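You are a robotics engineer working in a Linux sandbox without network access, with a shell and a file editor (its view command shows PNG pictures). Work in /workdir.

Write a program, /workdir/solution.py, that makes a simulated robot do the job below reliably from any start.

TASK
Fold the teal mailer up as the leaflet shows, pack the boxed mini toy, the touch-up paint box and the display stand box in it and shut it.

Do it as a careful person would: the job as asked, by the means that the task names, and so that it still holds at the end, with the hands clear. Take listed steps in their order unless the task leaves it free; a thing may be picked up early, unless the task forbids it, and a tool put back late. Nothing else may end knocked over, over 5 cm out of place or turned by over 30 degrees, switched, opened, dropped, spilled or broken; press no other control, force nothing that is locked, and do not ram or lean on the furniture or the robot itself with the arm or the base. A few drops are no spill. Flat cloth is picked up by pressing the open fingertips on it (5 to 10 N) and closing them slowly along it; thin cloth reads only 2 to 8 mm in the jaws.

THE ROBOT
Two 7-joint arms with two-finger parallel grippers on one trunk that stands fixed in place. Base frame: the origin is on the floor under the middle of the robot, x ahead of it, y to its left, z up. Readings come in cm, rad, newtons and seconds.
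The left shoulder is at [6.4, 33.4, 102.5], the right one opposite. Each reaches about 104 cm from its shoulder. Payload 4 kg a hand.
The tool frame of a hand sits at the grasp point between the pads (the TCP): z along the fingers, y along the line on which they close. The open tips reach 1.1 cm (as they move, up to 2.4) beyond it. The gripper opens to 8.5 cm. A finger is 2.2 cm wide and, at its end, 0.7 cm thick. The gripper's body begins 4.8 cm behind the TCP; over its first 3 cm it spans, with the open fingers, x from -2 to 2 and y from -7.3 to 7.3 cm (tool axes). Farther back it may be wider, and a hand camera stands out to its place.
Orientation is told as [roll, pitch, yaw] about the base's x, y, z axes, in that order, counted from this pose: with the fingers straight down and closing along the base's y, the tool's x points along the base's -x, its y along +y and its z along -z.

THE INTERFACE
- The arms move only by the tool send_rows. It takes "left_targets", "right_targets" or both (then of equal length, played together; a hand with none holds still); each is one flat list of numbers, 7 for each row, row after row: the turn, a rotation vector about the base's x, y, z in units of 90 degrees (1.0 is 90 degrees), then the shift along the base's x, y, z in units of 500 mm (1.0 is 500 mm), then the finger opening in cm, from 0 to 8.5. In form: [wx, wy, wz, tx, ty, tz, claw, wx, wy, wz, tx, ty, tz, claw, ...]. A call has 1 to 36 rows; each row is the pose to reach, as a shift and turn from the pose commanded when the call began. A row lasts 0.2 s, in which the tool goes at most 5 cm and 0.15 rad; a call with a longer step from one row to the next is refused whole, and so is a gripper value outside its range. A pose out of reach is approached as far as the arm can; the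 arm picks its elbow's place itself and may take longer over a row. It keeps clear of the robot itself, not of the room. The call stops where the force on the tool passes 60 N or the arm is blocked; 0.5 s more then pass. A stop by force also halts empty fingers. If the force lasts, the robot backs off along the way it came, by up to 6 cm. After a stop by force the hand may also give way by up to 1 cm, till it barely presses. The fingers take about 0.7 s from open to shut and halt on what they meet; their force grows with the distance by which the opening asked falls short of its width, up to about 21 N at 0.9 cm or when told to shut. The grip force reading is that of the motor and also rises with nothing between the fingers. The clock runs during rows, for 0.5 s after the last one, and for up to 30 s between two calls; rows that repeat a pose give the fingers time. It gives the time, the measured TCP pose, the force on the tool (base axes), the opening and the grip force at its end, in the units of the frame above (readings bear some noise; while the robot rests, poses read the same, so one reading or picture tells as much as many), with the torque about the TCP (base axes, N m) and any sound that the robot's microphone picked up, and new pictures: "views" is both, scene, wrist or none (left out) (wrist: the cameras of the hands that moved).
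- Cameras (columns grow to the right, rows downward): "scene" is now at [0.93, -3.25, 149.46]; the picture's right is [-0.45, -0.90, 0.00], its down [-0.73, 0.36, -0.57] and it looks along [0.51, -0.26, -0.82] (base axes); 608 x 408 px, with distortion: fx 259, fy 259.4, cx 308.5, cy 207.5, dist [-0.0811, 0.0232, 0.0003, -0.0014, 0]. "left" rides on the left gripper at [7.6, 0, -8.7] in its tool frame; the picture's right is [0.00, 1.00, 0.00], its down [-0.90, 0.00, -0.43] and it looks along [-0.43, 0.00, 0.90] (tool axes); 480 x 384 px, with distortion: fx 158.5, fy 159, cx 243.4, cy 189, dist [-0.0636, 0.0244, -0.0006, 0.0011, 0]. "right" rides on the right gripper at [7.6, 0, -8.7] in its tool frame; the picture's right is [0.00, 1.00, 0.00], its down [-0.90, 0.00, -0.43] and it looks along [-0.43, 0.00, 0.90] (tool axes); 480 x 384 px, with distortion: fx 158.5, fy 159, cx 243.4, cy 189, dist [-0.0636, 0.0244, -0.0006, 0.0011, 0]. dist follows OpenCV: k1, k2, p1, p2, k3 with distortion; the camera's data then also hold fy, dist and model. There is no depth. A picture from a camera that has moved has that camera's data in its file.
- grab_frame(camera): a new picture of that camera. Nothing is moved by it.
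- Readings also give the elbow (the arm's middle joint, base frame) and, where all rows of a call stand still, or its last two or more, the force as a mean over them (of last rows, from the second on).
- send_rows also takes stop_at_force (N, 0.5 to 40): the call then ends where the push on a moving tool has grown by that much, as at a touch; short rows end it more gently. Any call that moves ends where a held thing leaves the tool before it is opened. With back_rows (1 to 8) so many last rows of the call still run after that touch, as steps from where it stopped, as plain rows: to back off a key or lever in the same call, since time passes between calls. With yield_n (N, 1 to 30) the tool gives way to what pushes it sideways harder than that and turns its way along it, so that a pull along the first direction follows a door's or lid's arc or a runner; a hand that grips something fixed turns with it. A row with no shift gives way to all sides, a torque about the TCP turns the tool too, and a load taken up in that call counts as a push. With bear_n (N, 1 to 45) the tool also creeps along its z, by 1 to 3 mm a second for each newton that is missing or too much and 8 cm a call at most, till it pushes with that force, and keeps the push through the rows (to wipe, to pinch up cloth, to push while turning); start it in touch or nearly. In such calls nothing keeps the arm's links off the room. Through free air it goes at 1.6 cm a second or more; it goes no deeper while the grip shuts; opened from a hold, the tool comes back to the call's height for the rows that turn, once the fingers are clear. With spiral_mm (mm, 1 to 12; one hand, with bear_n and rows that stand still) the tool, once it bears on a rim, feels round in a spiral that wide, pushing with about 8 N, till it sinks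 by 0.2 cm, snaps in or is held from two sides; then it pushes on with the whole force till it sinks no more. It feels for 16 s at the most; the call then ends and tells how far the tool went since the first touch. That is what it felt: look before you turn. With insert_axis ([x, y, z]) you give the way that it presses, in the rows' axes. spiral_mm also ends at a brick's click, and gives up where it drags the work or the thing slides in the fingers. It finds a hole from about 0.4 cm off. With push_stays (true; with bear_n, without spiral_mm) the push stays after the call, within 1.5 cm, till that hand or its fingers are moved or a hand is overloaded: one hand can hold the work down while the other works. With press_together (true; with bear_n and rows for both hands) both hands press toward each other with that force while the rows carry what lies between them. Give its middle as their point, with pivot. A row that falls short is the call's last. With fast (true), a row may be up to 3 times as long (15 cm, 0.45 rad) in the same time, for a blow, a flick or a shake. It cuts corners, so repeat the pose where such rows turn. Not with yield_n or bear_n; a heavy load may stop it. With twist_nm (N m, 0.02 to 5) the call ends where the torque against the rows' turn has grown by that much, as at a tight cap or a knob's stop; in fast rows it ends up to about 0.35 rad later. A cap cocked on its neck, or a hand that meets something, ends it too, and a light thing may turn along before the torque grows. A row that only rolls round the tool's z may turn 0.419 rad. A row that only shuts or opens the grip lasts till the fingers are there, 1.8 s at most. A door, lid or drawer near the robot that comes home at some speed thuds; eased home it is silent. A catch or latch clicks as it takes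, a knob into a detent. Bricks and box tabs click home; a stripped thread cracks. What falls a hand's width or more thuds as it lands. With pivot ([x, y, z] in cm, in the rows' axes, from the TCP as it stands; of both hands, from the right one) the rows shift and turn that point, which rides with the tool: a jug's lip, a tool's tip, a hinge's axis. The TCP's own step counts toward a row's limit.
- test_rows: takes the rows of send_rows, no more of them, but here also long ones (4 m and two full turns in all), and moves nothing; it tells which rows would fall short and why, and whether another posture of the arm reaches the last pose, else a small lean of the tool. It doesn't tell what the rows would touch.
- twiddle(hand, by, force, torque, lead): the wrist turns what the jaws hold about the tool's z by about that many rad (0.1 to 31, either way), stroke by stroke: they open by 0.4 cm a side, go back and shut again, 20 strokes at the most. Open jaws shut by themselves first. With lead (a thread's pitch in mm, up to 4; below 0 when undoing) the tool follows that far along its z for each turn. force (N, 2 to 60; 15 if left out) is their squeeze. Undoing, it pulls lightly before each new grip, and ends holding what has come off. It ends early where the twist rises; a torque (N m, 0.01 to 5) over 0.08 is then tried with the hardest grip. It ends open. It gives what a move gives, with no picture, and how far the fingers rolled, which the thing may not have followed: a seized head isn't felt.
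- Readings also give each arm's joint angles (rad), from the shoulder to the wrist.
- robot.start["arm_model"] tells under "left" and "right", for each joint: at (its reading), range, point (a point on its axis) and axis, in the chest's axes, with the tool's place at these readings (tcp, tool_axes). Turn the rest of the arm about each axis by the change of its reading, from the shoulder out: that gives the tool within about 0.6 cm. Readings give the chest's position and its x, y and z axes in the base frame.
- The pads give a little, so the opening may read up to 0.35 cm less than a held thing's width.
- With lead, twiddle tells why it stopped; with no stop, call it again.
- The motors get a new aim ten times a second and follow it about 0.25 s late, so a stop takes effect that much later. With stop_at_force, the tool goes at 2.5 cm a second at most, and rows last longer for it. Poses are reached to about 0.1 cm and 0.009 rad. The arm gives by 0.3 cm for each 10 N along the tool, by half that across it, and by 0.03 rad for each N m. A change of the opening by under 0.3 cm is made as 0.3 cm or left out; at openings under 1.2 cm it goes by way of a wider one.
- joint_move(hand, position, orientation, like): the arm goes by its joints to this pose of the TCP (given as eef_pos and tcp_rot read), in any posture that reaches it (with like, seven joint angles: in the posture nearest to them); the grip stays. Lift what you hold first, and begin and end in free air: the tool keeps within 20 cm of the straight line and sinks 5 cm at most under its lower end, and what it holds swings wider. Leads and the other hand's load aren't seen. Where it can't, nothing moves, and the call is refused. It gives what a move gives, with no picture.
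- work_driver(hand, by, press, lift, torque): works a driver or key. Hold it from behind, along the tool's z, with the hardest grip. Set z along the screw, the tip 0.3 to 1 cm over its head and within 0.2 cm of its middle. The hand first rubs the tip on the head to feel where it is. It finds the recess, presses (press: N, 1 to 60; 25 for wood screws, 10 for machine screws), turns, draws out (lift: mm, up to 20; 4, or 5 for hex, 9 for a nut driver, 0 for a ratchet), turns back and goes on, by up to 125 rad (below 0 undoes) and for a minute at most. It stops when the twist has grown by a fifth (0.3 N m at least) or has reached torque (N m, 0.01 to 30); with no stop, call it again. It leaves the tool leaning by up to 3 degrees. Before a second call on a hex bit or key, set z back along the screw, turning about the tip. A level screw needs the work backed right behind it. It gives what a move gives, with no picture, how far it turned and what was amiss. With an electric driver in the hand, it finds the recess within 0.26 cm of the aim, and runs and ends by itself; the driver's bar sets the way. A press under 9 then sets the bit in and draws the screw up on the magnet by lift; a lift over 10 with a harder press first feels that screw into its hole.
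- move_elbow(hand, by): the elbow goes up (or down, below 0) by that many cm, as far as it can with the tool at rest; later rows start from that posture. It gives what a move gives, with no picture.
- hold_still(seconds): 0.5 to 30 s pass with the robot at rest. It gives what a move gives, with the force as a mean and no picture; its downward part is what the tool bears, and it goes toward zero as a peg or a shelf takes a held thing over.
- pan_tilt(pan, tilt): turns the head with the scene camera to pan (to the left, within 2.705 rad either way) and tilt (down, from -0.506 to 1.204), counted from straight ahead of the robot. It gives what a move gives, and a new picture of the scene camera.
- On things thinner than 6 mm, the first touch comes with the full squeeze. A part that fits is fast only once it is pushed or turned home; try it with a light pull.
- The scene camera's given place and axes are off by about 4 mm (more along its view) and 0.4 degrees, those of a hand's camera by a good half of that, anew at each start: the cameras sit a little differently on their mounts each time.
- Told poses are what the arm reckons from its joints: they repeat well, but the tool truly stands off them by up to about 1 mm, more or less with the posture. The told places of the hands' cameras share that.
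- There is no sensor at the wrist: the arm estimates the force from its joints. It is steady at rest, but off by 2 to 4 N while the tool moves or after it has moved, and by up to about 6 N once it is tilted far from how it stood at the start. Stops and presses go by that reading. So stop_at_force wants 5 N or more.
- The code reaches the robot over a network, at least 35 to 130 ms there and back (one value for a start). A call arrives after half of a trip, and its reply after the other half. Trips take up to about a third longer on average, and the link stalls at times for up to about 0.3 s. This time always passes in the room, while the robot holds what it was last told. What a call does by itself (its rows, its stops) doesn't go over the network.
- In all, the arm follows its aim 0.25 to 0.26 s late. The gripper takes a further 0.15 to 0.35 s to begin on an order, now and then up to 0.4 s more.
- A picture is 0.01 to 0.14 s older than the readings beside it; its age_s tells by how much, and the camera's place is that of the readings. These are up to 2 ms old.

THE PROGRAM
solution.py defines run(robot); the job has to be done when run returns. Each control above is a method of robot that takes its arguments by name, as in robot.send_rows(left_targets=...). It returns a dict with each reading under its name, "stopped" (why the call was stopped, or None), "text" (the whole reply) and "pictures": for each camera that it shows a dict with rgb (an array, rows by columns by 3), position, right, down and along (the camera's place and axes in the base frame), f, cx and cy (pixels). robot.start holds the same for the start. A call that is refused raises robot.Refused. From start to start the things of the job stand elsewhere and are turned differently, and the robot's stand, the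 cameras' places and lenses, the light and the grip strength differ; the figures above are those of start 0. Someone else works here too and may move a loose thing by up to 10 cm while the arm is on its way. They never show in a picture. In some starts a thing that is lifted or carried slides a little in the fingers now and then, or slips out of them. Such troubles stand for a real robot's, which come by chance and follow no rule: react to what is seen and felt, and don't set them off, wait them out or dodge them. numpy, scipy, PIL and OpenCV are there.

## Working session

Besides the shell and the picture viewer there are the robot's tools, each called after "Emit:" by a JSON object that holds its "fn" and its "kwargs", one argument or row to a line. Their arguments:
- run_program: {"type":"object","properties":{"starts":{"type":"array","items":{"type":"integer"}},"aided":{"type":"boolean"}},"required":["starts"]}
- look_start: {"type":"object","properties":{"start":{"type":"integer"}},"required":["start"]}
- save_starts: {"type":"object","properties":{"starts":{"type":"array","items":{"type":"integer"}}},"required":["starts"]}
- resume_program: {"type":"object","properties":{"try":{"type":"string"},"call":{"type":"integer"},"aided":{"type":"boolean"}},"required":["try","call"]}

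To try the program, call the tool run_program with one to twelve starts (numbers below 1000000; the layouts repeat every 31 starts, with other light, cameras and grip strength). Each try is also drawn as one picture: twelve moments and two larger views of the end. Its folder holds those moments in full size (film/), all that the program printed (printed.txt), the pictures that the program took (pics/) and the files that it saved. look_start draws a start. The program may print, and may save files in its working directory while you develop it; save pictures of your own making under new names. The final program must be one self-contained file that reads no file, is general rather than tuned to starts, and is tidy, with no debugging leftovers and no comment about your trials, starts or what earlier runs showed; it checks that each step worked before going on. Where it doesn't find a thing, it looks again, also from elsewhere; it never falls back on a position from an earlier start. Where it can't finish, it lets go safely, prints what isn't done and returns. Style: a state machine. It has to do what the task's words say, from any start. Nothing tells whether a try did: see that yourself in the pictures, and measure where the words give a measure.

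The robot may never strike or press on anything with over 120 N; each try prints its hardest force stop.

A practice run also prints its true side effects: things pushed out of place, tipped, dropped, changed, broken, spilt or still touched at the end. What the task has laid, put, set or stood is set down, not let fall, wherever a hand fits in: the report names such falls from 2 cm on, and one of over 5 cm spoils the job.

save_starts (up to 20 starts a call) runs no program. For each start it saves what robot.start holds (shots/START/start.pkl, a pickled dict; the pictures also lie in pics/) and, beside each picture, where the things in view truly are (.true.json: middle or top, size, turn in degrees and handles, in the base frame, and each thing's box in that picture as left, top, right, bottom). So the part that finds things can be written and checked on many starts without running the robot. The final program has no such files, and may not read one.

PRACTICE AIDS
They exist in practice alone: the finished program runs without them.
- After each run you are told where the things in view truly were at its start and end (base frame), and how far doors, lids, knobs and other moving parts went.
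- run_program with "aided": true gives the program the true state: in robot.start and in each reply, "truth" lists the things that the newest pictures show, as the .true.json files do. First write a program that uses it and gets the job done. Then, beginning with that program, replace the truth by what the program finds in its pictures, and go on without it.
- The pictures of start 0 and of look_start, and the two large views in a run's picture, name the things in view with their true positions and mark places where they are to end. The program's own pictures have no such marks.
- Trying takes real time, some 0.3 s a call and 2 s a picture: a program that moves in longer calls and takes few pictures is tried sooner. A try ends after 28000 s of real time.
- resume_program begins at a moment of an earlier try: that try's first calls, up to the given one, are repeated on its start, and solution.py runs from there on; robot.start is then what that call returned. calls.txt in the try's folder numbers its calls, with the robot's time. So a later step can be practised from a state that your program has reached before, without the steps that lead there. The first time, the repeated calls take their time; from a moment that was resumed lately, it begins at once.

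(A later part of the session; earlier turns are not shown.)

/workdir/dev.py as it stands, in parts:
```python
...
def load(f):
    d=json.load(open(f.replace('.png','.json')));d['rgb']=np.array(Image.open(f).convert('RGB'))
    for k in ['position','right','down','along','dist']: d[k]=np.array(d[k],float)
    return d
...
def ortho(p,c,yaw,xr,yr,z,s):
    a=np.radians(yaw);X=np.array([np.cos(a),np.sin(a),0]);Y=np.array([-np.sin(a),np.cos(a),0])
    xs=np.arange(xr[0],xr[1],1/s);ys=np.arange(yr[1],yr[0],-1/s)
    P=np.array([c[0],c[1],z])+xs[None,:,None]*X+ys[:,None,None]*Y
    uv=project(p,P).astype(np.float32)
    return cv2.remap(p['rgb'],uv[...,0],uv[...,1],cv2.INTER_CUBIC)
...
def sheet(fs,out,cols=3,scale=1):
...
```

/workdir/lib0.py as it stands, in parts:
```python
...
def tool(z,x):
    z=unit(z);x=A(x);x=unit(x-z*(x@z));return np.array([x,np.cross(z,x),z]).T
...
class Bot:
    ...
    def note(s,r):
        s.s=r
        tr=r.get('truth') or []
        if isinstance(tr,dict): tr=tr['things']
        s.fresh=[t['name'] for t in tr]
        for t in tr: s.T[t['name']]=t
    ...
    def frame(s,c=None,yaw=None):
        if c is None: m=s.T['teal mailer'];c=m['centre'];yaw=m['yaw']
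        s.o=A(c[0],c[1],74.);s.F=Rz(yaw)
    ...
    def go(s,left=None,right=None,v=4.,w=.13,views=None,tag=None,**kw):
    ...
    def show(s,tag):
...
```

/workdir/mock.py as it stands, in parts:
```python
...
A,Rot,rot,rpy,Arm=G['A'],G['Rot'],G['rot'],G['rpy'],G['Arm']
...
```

Emit:
{"fn": "run_program", "kwargs": {
  "starts": [3],
  "aided": true
}}

```text
start 3: the program ran to its end; ended at 71 s after 19 calls; force stops 0; side effects: mailer is still touched; picture: runs/015_start3/film.png
truly, at the start (base frame, cm): teal mailer middle [55.7, -9.2, 74.1], turned -52.0 degrees; boxed mini toy middle [49.4, 18.5, 75.3], turned 152.0 degrees; teal mailer inside top [56.0, -9.0, 74.3], turned -52.0 degrees; touch-up paint box middle [89.2, -6.7, 74.9], turned -165.0 degrees; display stand box middle [80.3, -19.5, 74.8], turned 36.0 degrees; teal mailer left lid wing middle [64.0, 10.5, 74.1], turned to 0.0 degrees (shut 90.0, open 0.0); teal mailer left back ear middle [55.8, 5.7, 74.1], turned to 0.0 degrees (shut 90.0, open 0.0); teal mailer left inner wall middle [43.8, 6.2, 74.1], turned to 0.0 degrees (shut 90.0, open 0.0); teal mailer left wall top middle [45.9, 3.5, 74.1], turned to 0.0 degrees (shut 90.0, open 0.0); teal mailer right front ear middle [55.5, -24.1, 74.1], turned to -0.0 degrees (shut 90.0, open 0.0); teal mailer left outer wall middle [48.1, 0.7, 74.1], turned to 0.0 degrees (shut 90.0, open 0.0); teal mailer front wall middle [48.3, -14.8, 74.1], turned to 0.0 degrees (shut 90.0, open 0.0); mailer leaflet middle [86.0, 21.5, 88.2], turned -45.0 degrees; teal mailer lid middle [70.3, 2.0, 74.1], turned to -0.0 degrees (shut 90.0, open 0.0); teal mailer back wall middle [63.1, -3.5, 74.1], turned to -0.0 degrees (shut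 90.0, open 0.0); teal mailer right outer wall middle [63.3, -19.1, 74.1], turned to 0.0 degrees (shut 90.0, open 0.0)
truly, at the end (base frame, cm): teal mailer middle [53.7, -11.1, 74.1], turned -52.0 degrees; boxed mini toy middle [49.4, 18.5, 75.3], turned 152.0 degrees; teal mailer inside top [54.0, -10.9, 74.3], turned -52.0 degrees; touch-up paint box middle [89.2, -6.7, 74.9], turned -165.0 degrees; display stand box middle [80.3, -19.5, 74.8], turned 36.0 degrees; teal mailer front wall middle [47.4, -16.1, 76.7], turned to 53.9 degrees (shut 90.0, open 0.0); teal mailer back wall middle [61.0, -5.3, 74.1], turned to 0.0 degrees (shut 90.0, open 0.0); teal mailer right front ear middle [54.7, -25.2, 76.6], turned to 0.0 degrees (shut 90.0, open 0.0); teal mailer left outer wall middle [45.9, -1.3, 74.2], turned to 0.0 degrees (shut 90.0, open 0.0); teal mailer left back ear middle [53.6, 3.8, 74.2], turned to 0.0 degrees (shut 90.0, open 0.0); teal mailer left front ear middle [40.2, -6.8, 76.6], turned to 0.0 degrees (shut 90.0, open 0.0); teal mailer right outer wall middle [61.4, -20.9, 74.1], turned to 0.0 degrees (shut 90.0, open 0.0); teal mailer left wall top middle [43.8, 1.4, 74.2], turned to -0.0 degrees (shut 90.0, open 0.0); teal mailer right back ear middle [68.1, -14.7, 74.2], turned to 0.0 degrees (shut 90.0, open 0.0); teal mailer right wall top middle [63.6, -23.7, 74.1], turned to 0.0 degrees (shut 90.0, open 0.0); teal mailer lid middle [68.2, 0.3, 74.1], turned to -0.0 degrees (shut 90.0, open 0.0)
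truly, parts that move: teal mailer left lid wing turns from 90 (shut) to 0 (open) degrees: 0 at the start, 0 to 0 on the way, 0 at the end; teal mailer left back ear turns from 90 (shut) to 0 (open) degrees: 0 at the start, 0 to 0 on the way, 0 at the end; teal mailer left inner wall turns from 90 (shut) to 0 (open) degrees: 0 at the start, 0 to 0 on the way, 0 at the end; teal mailer left wall top turns from 90 (shut) to 0 (open) degrees: 0 at the start, 0 to 0 on the way, -0 at the end; teal mailer right front ear turns from 90 (shut) to 0 (open) degrees: -0 at the start, -0 to -0 on the way, 0 at the end; teal mailer left outer wall turns from 90 (shut) to 0 (open) degrees: 0 at the start, 0 to 0 on the way, 0 at the end; teal mailer front wall turns from 90 (shut) to 0 (open) degrees: 0 at the start, 0 to 108 on the way, 53.9 at the end; teal mailer lid turns from 90 (shut) to 0 (open) degrees: -0 at the start, -0 to -0 on the way, -0 at the end
   jm right [-0.099, 0.953, -0.59, 0.756, 0.469, 1.527, 0.367] None
[13.7] press: l(0.02 1.99 0.64)F(-3 -2 7)w0.0 r(19.96 -9.97 19.99)F(-0 2 -0)w0.0   | M[0.  0.  0.1] yaw-52.0 t0
[15.9] drag: l(0.06 -1.87 0.64)F(-2 1 6)w0.0 r(19.96 -9.97 19.98)F(-0 2 -0)w0.0   | M[ 0.2 -2.9  0.1] yaw-52.0 t0
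[16.9] hold: l(0.06 -1.88 0.61)F(-9 0 20)w0.0 r(19.93 -9.99 20.01)F(-0 2 -0)w0.0   | M[ 0.2 -2.9  0.1] yaw-52.0 t0
[20.9] under: l(-0.05 1.10 0.60)F(-8 1 20)w0.0 r(2.98 -12.93 -1.16)F(1 -7 0)w0.0  FW=0 | M[0.1 0.1 0.1] yaw-52.0 t0
[22.2] 0: l(-0.02 1.13 0.60)F(-8 1 20)w0.0 r(3.02 -12.86 -0.58)F(2 -7 -3)w0.0  FW=6 | M[0.1 0.1 0.1] yaw-52.0 t0
[23.4] 5: l(-0.02 1.13 0.60)F(-8 1 20)w0.0 r(3.01 -12.82 -0.14)F(2 -6 -3)w0.0  FW=10 | M[0.1 0.1 0.1] yaw-52.0 t0
[24.6] 10: l(0.01 1.16 0.61)F(-7 1 20)w0.0 r(3.08 -12.71 0.26)F(0 -6 -4)w0.0  FW=13 | M[0.1 0.2 0.1] yaw-52.0 t0
[26.0] 20: l(0.01 1.16 0.61)F(-7 1 20)w0.0 r(3.06 -12.43 1.22)F(1 -7 -4)w0.0  FW=22 | M[0.1 0.2 0.1] yaw-52.0 t0
[27.7] 40: l(0.01 1.16 0.61)F(-7 1 20)w0.0 r(3.03 -11.41 2.90)F(2 -5 -3)w0.0  FW=41 | M[0.1 0.2 0.1] yaw-52.0 t0
[29.5] 60: l(0.02 1.17 0.61)F(-6 1 19)w0.0 r(2.96 -9.95 4.07)F(1 -6 -4)w0.0  FW=58 | M[0.1 0.2 0.1] yaw-52.0 t0
[31.1] rel: l(0.02 1.17 0.61)F(-6 1 19)w0.0 r(2.97 -12.39 -0.42)F(0 0 0)w0.0  FW=27 | M[0.1 0.2 0.1] yaw-52.0 t0
[33.9] 90: l(0.02 1.17 0.61)F(-6 1 19)w0.0 r(2.93 -7.29 4.87)F(0 -3 -2)w0.0  FW=87 | M[0.1 0.2 0.1] yaw-52.0 t0
[35.6] rel: l(0.03 1.16 0.61)F(-6 1 19)w0.0 r(2.94 -12.45 -0.39)F(1 1 1)w0.0  FW=42 | M[0.1 0.2 0.1] yaw-52.0 t0
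[38.8] 110: l(0.03 1.16 0.61)F(-6 1 19)w0.0 r(2.95 -5.47 4.56)F(0 -5 -1)w0.0  FW=108 | M[0.1 0.2 0.1] yaw-52.0 t0
[40.8] rel: l(0.03 1.16 0.61)F(-6 1 19)w0.0 r(2.92 -12.46 -0.45)F(1 0 -0)w0.0  FW=54 | M[0.1 0.2 0.1] yaw-52.0 t0
[71.4] later: l(0.06 1.14 0.61)F(-6 1 19)w0.0 r(2.95 -12.46 -0.41)F(1 1 0)w0.0  FW=54 | M[0.1 0.2 0.1] yaw-52.0 t0
```

```bash
cd /workdir
cat runs/015_start3/calls.txt | tail -3; cat > exp.py <<'EOF'
def run(robot):
    b=Bot(robot);b.frame((53.65,-11.1),-52.3)
    L=tool((.55,0,-1),(-1,0,0))
    b.go(left=[((0,1.1,2),L,0),((-7,4,2),L,0),((-7,4,-.3),L,0)],v=2,tag='hold')
    Q=tool((-.3,0,-1),(0,-1,0))
    def P(r,a):
        a=np.radians(a);return (A(7,-6.15-r*np.cos(a),r*np.sin(a)+.5)+Q[:,0]*1.1,Q,0)
    b.go(right=[P(8,20),P(4.8,45)])
    def rel(): b.go(right=[P(4.8,120),P(4.8,90),P(4.8,60),P(6,45)],v=2,tag='rel',views='wrist')
    for a in (135,135,155,170,178,185,185):
        b.go(right=[P(4.8,x) for x in range(60,a,15)]+[P(4.8,a)]*3,v=1,tag=f'{a}',views='both' if a==178 else 'wrist');rel()
EOF
cat lib0.py exp.py > solution.py
```

```text
17 38.8 s send_rows
18 40.8 s send_rows
19 71.4 s hold_still
```

Emit:
{"fn": "resume_program", "kwargs": {
  "try": "runs/015_start3",
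  "call": 18,
  "aided": true
}}

```text
start 3: the program ran to its end; ended at 90 s after 16 calls; force stops 0; side effects: mailer is still touched; picture: runs/016_start3/film.png
truly, at the start (base frame, cm): teal mailer middle [55.7, -9.2, 74.1], turned -52.0 degrees; boxed mini toy middle [49.4, 18.5, 75.3], turned 152.0 degrees; teal mailer inside top [56.0, -9.0, 74.3], turned -52.0 degrees; touch-up paint box middle [89.2, -6.7, 74.9], turned -165.0 degrees; display stand box middle [80.3, -19.5, 74.8], turned 36.0 degrees; teal mailer left lid wing middle [64.0, 10.5, 74.1], turned to 0.0 degrees (shut 90.0, open 0.0); teal mailer left back ear middle [55.8, 5.7, 74.1], turned to 0.0 degrees (shut 90.0, open 0.0); teal mailer left inner wall middle [43.8, 6.2, 74.1], turned to 0.0 degrees (shut 90.0, open 0.0); teal mailer left wall top middle [45.9, 3.5, 74.1], turned to 0.0 degrees (shut 90.0, open 0.0); teal mailer right front ear middle [55.5, -24.1, 74.1], turned to -0.0 degrees (shut 90.0, open 0.0); teal mailer left outer wall middle [48.1, 0.7, 74.1], turned to 0.0 degrees (shut 90.0, open 0.0); teal mailer front wall middle [48.3, -14.8, 74.1], turned to 0.0 degrees (shut 90.0, open 0.0); mailer leaflet middle [86.0, 21.5, 88.2], turned -45.0 degrees; teal mailer lid middle [70.3, 2.0, 74.1], turned to -0.0 degrees (shut 90.0, open 0.0); teal mailer back wall middle [63.1, -3.5, 74.1], turned to -0.0 degrees (shut 90.0, open 0.0); teal mailer right outer wall middle [63.3, -19.1, 74.1], turned to 0.0 degrees (shut 90.0, open 0.0)
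truly, at the end (base frame, cm): teal mailer middle [53.9, -11.1, 74.1], turned -51.0 degrees; boxed mini toy middle [49.4, 18.5, 75.3], turned 152.0 degrees; teal mailer inside top [54.2, -10.9, 74.3], turned -51.0 degrees; touch-up paint box middle [89.2, -6.7, 74.9], turned -165.0 degrees; display stand box middle [80.3, -19.5, 74.8], turned 36.0 degrees; teal mailer left outer wall middle [46.0, -1.4, 74.2], turned to 0.0 degrees (shut 90.0, open 0.0); teal mailer left back ear middle [53.6, 3.8, 74.2], turned to 0.0 degrees (shut 90.0, open 0.0); teal mailer right front ear middle [55.2, -24.6, 77.2], turned to -30.0 degrees (shut 90.0, open 0.0); teal mailer left wall top middle [43.8, 1.3, 74.2], turned to -0.0 degrees (shut 90.0, open 0.0); teal mailer front wall middle [49.2, -14.9, 77.3], turned to 92.0 degrees (shut 90.0, open 0.0); teal mailer back wall middle [61.1, -5.3, 74.1], turned to 0.0 degrees (shut 90.0, open 0.0); teal mailer left front ear middle [40.9, -7.1, 77.2], turned to -34.8 degrees (shut 90.0, open 0.0); teal mailer left inner wall middle [41.7, 4.0, 74.2], turned to -0.0 degrees (shut 90.0, open 0.0); teal mailer right outer wall middle [61.7, -20.8, 74.2], turned to 0.0 degrees (shut 90.0, open 0.0); teal mailer left lid wing middle [61.7, 8.7, 74.2], turned to 0.0 degrees (shut 90.0, open 0.0); teal mailer right wall top middle [63.9, -23.5, 74.2], turned to -0.0 degrees (shut 90.0, open 0.0)
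truly, parts that move: teal mailer left lid wing turns from 90 (shut) to 0 (open) degrees: 0 at the start, 0 to 0 on the way, 0 at the end; teal mailer left back ear turns from 90 (shut) to 0 (open) degrees: 0 at the start, 0 to 0 on the way, 0 at the end; teal mailer left inner wall turns from 90 (shut) to 0 (open) degrees: 0 at the start, 0 to 0 on the way, -0 at the end; teal mailer left wall top turns from 90 (shut) to 0 (open) degrees: 0 at the start, 0 to 0 on the way, -0 at the end; teal mailer right front ear turns from 90 (shut) to 0 (open) degrees: -0 at the start, -57.3 to -0 on the way, -30 at the end; teal mailer left outer wall turns from 90 (shut) to 0 (open) degrees: 0 at the start, 0 to 0 on the way, 0 at the end; teal mailer front wall turns from 90 (shut) to 0 (open) degrees: 0 at the start, 0 to 157.5 on the way, 92 at the end; teal mailer lid turns from 90 (shut) to 0 (open) degrees: -0 at the start, -0 to -0 on the way, 0 at the end
[42.8] hold: l(-7.13 3.89 0.67)F(-12 -4 39)w0.0 r(2.85 -12.60 -0.38)F(2 1 -0)w0.0  FW=54 | M[-0.1  0.   0.1] yaw-52.0 t0
[49.5] 135: l(-7.07 3.91 0.68)F(-11 -4 38)w0.0 r(7.12 -3.82 4.05)F(-0 -1 3)w0.0  FW=131 | M[-0.   0.1  0.1] yaw-51.0 t0
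[51.2] rel: l(-7.06 3.91 0.68)F(-12 -4 39)w0.0 r(7.10 -11.48 4.78)F(0 2 1)w0.0  FW=67 | M[-0.   0.1  0.1] yaw-51.0 t0
[54.6] 135: l(-7.03 3.90 0.68)F(-11 -4 38)w0.0 r(7.07 -3.82 4.02)F(0 -2 3)w0.0  FW=131 | M[0.  0.2 0.1] yaw-51.0 t0
[56.4] rel: l(-7.02 3.90 0.68)F(-11 -4 38)w0.0 r(7.08 -11.44 4.75)F(0 3 1)w0.0  FW=70 | M[0.1 0.1 0.1] yaw-51.0 t0
[60.4] 155: l(-7.01 3.90 0.68)F(-10 -4 38)w0.0 r(7.06 -2.98 3.10)F(-2 -6 12)w0.0  FW=145 LFE=-22 RFE=-22 | M[0.1 0.1 0.1] yaw-51.0 t0
[62.3] rel: l(-7.00 3.91 0.68)F(-11 -4 38)w0.0 r(7.13 -11.49 4.75)F(-0 2 0)w0.0  FW=77 LFE=-7 RFE=-7 | M[0.1 0.1 0.1] yaw-51.0 t0
[66.7] 170: l(-6.99 3.91 0.68)F(-10 -4 37)w0.0 r(7.05 -2.53 2.22)F(-1 -6 18)w0.0  FW=156 LFE=-61 RFE=-57 | M[0.1 0.1 0.1] yaw-51.0 t0
[68.9] rel: l(-6.99 3.91 0.68)F(-11 -4 39)w0.0 r(7.10 -11.48 4.76)F(1 1 -1)w0.0  FW=84 LFE=-28 RFE=-26 | M[0.1 0.1 0.1] yaw-51.0 t0
[73.5] 178: l(-6.97 3.91 0.68)F(-9 -3 37)w0.0 r(7.07 -2.52 2.13)F(-2 -10 28)w0.0  FW=157 LFE=-64 RFE=-57 | M[0.1 0.1 0.1] yaw-51.0 t0
[75.6] rel: l(-6.96 3.91 0.68)F(-10 -4 37)w0.0 r(7.08 -11.51 4.75)F(1 1 0)w0.0  FW=88 LFE=-31 RFE=-28 | M[0.1 0.1 0.1] yaw-51.0 t0
[80.4] 185: l(-6.96 3.91 0.68)F(-8 -3 36)w0.0 r(7.06 -2.55 2.07)F(-4 -14 37)w0.0  FW=157 LFE=-66 RFE=-57 | M[0.1 0.1 0.1] yaw-51.0 t0
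[82.6] rel: l(-6.96 3.93 0.69)F(-9 -4 37)w0.0 r(7.03 -11.45 4.71)F(1 2 1)w0.0  FW=90 LFE=-33 RFE=-29 | M[0.1 0.1 0.1] yaw-51.0 t0
[87.3] 185: l(-6.94 3.94 0.69)F(-8 -3 36)w0.0 r(7.04 -2.50 2.07)F(-4 -13 40)w0.0  FW=158 LFE=-67 RFE=-57 | M[0.2 0.2 0.1] yaw-51.0 t0
[89.7] rel: l(-6.94 3.94 0.69)F(-9 -3 37)w0.0 r(7.10 -11.49 4.79)F(0 2 -1)w0.0  FW=92 LFE=-35 RFE=-30 | M[0.2 0.2 0.1] yaw-51.0 t0
```

```bash
cd /workdir; cat > exp.py <<'EOF'
def run(robot):
    b=Bot(robot);b.frame((53.65,-11.1),-52.3)
    L=tool((.55,0,-1),(-1,0,0))
    b.go(left=[((0,1.1,2),L,0),((-7,4,2),L,0),((-7,4,0),L,0)],v=2)
    Q=tool((-.3,0,-1),(0,-1,0))
    def P(r,a):
        a=np.radians(a);return (A(7,-6.15-r*np.cos(a),r*np.sin(a)+.5)+Q[:,0]*1.1,Q,0)
    b.go(right=[P(8,20),P(4.8,45)])
    def rel(t): b.go(right=[P(4.8,120),P(4.8,90),P(4.8,60),P(6,45)],v=2,tag=t,views='wrist')
    fold=[P(4.8,x) for x in (60,90,115,135)]
    b.go(right=fold,v=2);rel('once')
    b.go(right=fold,v=2);b.note(robot.hold_still(seconds=5));rel('held 5')
    b.go(right=fold,v=2);b.note(robot.hold_still(seconds=30));rel('held 30')
    b.go(right=fold,v=2);b.note(robot.hold_still(seconds=30));b.note(robot.hold_still(seconds=30));rel('held 60')
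    b.go(right=(fold+fold[::-1])*5+fold,v=4);rel('6 cycles')
    b.go(right=(fold+fold[::-1])*5+fold,v=4);rel('6 cycles')
    b.note(robot.hold_still(seconds=30));b.show('later')
EOF
cat lib0.py exp.py > solution.py
```

```text
(no output)
```

Emit:
{"fn": "resume_program", "kwargs": {
  "try": "runs/015_start3",
  "call": 18,
  "aided": true
}}

```text
start 3: the program ran to its end; ended at 212 s after 21 calls; force stops 0; side effects: mailer is still touched; picture: runs/017_start3/film.png
truly, at the start (base frame, cm): teal mailer middle [55.7, -9.2, 74.1], turned -52.0 degrees; boxed mini toy middle [49.4, 18.5, 75.3], turned 152.0 degrees; teal mailer inside top [56.0, -9.0, 74.3], turned -52.0 degrees; touch-up paint box middle [89.2, -6.7, 74.9], turned -165.0 degrees; display stand box middle [80.3, -19.5, 74.8], turned 36.0 degrees; teal mailer left lid wing middle [64.0, 10.5, 74.1], turned to 0.0 degrees (shut 90.0, open 0.0); teal mailer left back ear middle [55.8, 5.7, 74.1], turned to 0.0 degrees (shut 90.0, open 0.0); teal mailer left inner wall middle [43.8, 6.2, 74.1], turned to 0.0 degrees (shut 90.0, open 0.0); teal mailer left wall top middle [45.9, 3.5, 74.1], turned to 0.0 degrees (shut 90.0, open 0.0); teal mailer right front ear middle [55.5, -24.1, 74.1], turned to -0.0 degrees (shut 90.0, open 0.0); teal mailer left outer wall middle [48.1, 0.7, 74.1], turned to 0.0 degrees (shut 90.0, open 0.0); teal mailer front wall middle [48.3, -14.8, 74.1], turned to 0.0 degrees (shut 90.0, open 0.0); mailer leaflet middle [86.0, 21.5, 88.2], turned -45.0 degrees; teal mailer lid middle [70.3, 2.0, 74.1], turned to -0.0 degrees (shut 90.0, open 0.0); teal mailer back wall middle [63.1, -3.5, 74.1], turned to -0.0 degrees (shut 90.0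, open 0.0); teal mailer right outer wall middle [63.3, -19.1, 74.1], turned to 0.0 degrees (shut 90.0, open 0.0)
truly, at the end (base frame, cm): teal mailer middle [54.0, -11.2, 74.1], turned -51.0 degrees; boxed mini toy middle [49.4, 18.5, 75.3], turned 152.0 degrees; teal mailer inside top [54.3, -10.9, 74.3], turned -51.0 degrees; touch-up paint box middle [89.2, -6.7, 74.9], turned -165.0 degrees; display stand box middle [80.3, -19.5, 74.8], turned 36.0 degrees; teal mailer left outer wall middle [46.1, -1.5, 74.2], turned to 0.0 degrees (shut 90.0, open 0.0); teal mailer left back ear middle [53.7, 3.7, 74.2], turned to 0.0 degrees (shut 90.0, open 0.0); teal mailer right front ear middle [56.2, -24.6, 77.1], turned to 0.0 degrees (shut 90.0, open 0.0); teal mailer left wall top middle [43.9, 1.2, 74.2], turned to -0.0 degrees (shut 90.0, open 0.0); teal mailer front wall middle [48.7, -15.5, 77.2], turned to 77.6 degrees (shut 90.0, open 0.0); teal mailer back wall middle [61.2, -5.3, 74.1], turned to 0.0 degrees (shut 90.0, open 0.0); teal mailer left front ear middle [41.3, -6.4, 77.1], turned to 0.0 degrees (shut 90.0, open 0.0); teal mailer left inner wall middle [41.7, 3.9, 74.2], turned to -0.0 degrees (shut 90.0, open 0.0); teal mailer right outer wall middle [61.9, -20.9, 74.2], turned to -0.0 degrees (shut 90.0, open 0.0); teal mailer left lid wing middle [61.7, 8.7, 74.2], turned to 0.0 degrees (shut 90.0, open 0.0); teal mailer right wall top middle [64.1, -23.6, 74.2], turned to -0.0 degrees (shut 90.0, open 0.0)
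truly, parts that move: teal mailer left lid wing turns from 90 (shut) to 0 (open) degrees: 0 at the start, 0 to 0 on the way, 0 at the end; teal mailer left back ear turns from 90 (shut) to 0 (open) degrees: 0 at the start, 0 to 0 on the way, 0 at the end; teal mailer left inner wall turns from 90 (shut) to 0 (open) degrees: 0 at the start, 0 to 0 on the way, -0 at the end; teal mailer left wall top turns from 90 (shut) to 0 (open) degrees: 0 at the start, 0 to 0 on the way, -0 at the end; teal mailer right front ear turns from 90 (shut) to 0 (open) degrees: -0 at the start, -0 to -0 on the way, 0 at the end; teal mailer left outer wall turns from 90 (shut) to 0 (open) degrees: 0 at the start, 0 to 0 on the way, 0 at the end; teal mailer front wall turns from 90 (shut) to 0 (open) degrees: 0 at the start, 0 to 131.7 on the way, 77.6 at the end; teal mailer lid turns from 90 (shut) to 0 (open) degrees: -0 at the start, -0 to -0 on the way, -0 at the end
[49.6] once: l(-7.07 3.91 0.67)F(-10 -3 34)w0.0 r(7.11 -11.54 4.69)F(0 2 -0)w0.0  FW=64 | M[0.  0.2 0.1] yaw-51.0 t0
[58.9] held 5: l(-7.01 3.90 0.68)F(-9 -3 32)w0.0 r(7.06 -11.53 4.72)F(1 1 0)w0.0  FW=76 | M[0.  0.2 0.1] yaw-51.0 t0
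[93.0] held 30: l(-6.94 3.92 0.68)F(-8 -3 33)w0.0 r(7.07 -11.48 4.74)F(1 1 -0)w0.0  FW=78 | M[0.2 0.2 0.1] yaw-51.0 t0
[157.6] held 60: l(-6.85 3.92 0.68)F(-6 -3 32)w0.0 r(7.10 -11.46 4.70)F(1 2 0)w0.0  FW=78 | M[0.2 0.2 0.1] yaw-51.0 t0
[169.3] 6 cycles: l(-6.83 3.93 0.68)F(-6 -3 32)w0.0 r(7.02 -11.44 4.74)F(2 2 0)w0.0  FW=78 | M[0.2 0.2 0.1] yaw-51.0 t0
[181.1] 6 cycles: l(-6.81 3.92 0.68)F(-6 -3 31)w0.0 r(7.08 -11.52 4.75)F(0 2 0)w0.0  FW=78 | M[0.3 0.2 0.1] yaw-51.0 t0
[211.6] later: l(-6.78 3.93 0.68)F(-5 -3 31)w0.0 r(7.08 -11.50 4.73)F(0 2 0)w0.0  FW=78 | M[0.3 0.2 0.1] yaw-51.0 t0
```

```bash
cd /workdir
cat > t.py <<'EOF'
from dev import *
ims=[]
for n in [0,3,5,10,11,12,16,19,20,21,24,26]:
    p=load(f'shots/{n}/pics/000_scene.png')
    im=ortho(p,(0,0),-90,(-85,95),(-5,125),74.,2.6)
    for sy in(33.4,-33.4):
        c=(int((85-sy)*2.6),int((125-6.4)*2.6));cv2.circle(im,c,int(71*2.6),(255,0,0) if sy>0 else (0,0,255),1);cv2.circle(im,c,4,(255,0,0),-1)
    cv2.putText(im,str(n),(5,25),0,.9,(255,255,0),2);ims.append(im)
sheet(ims,'tmp/a.png',4)
EOF
python3 t.py
```

```text
(no output)
```

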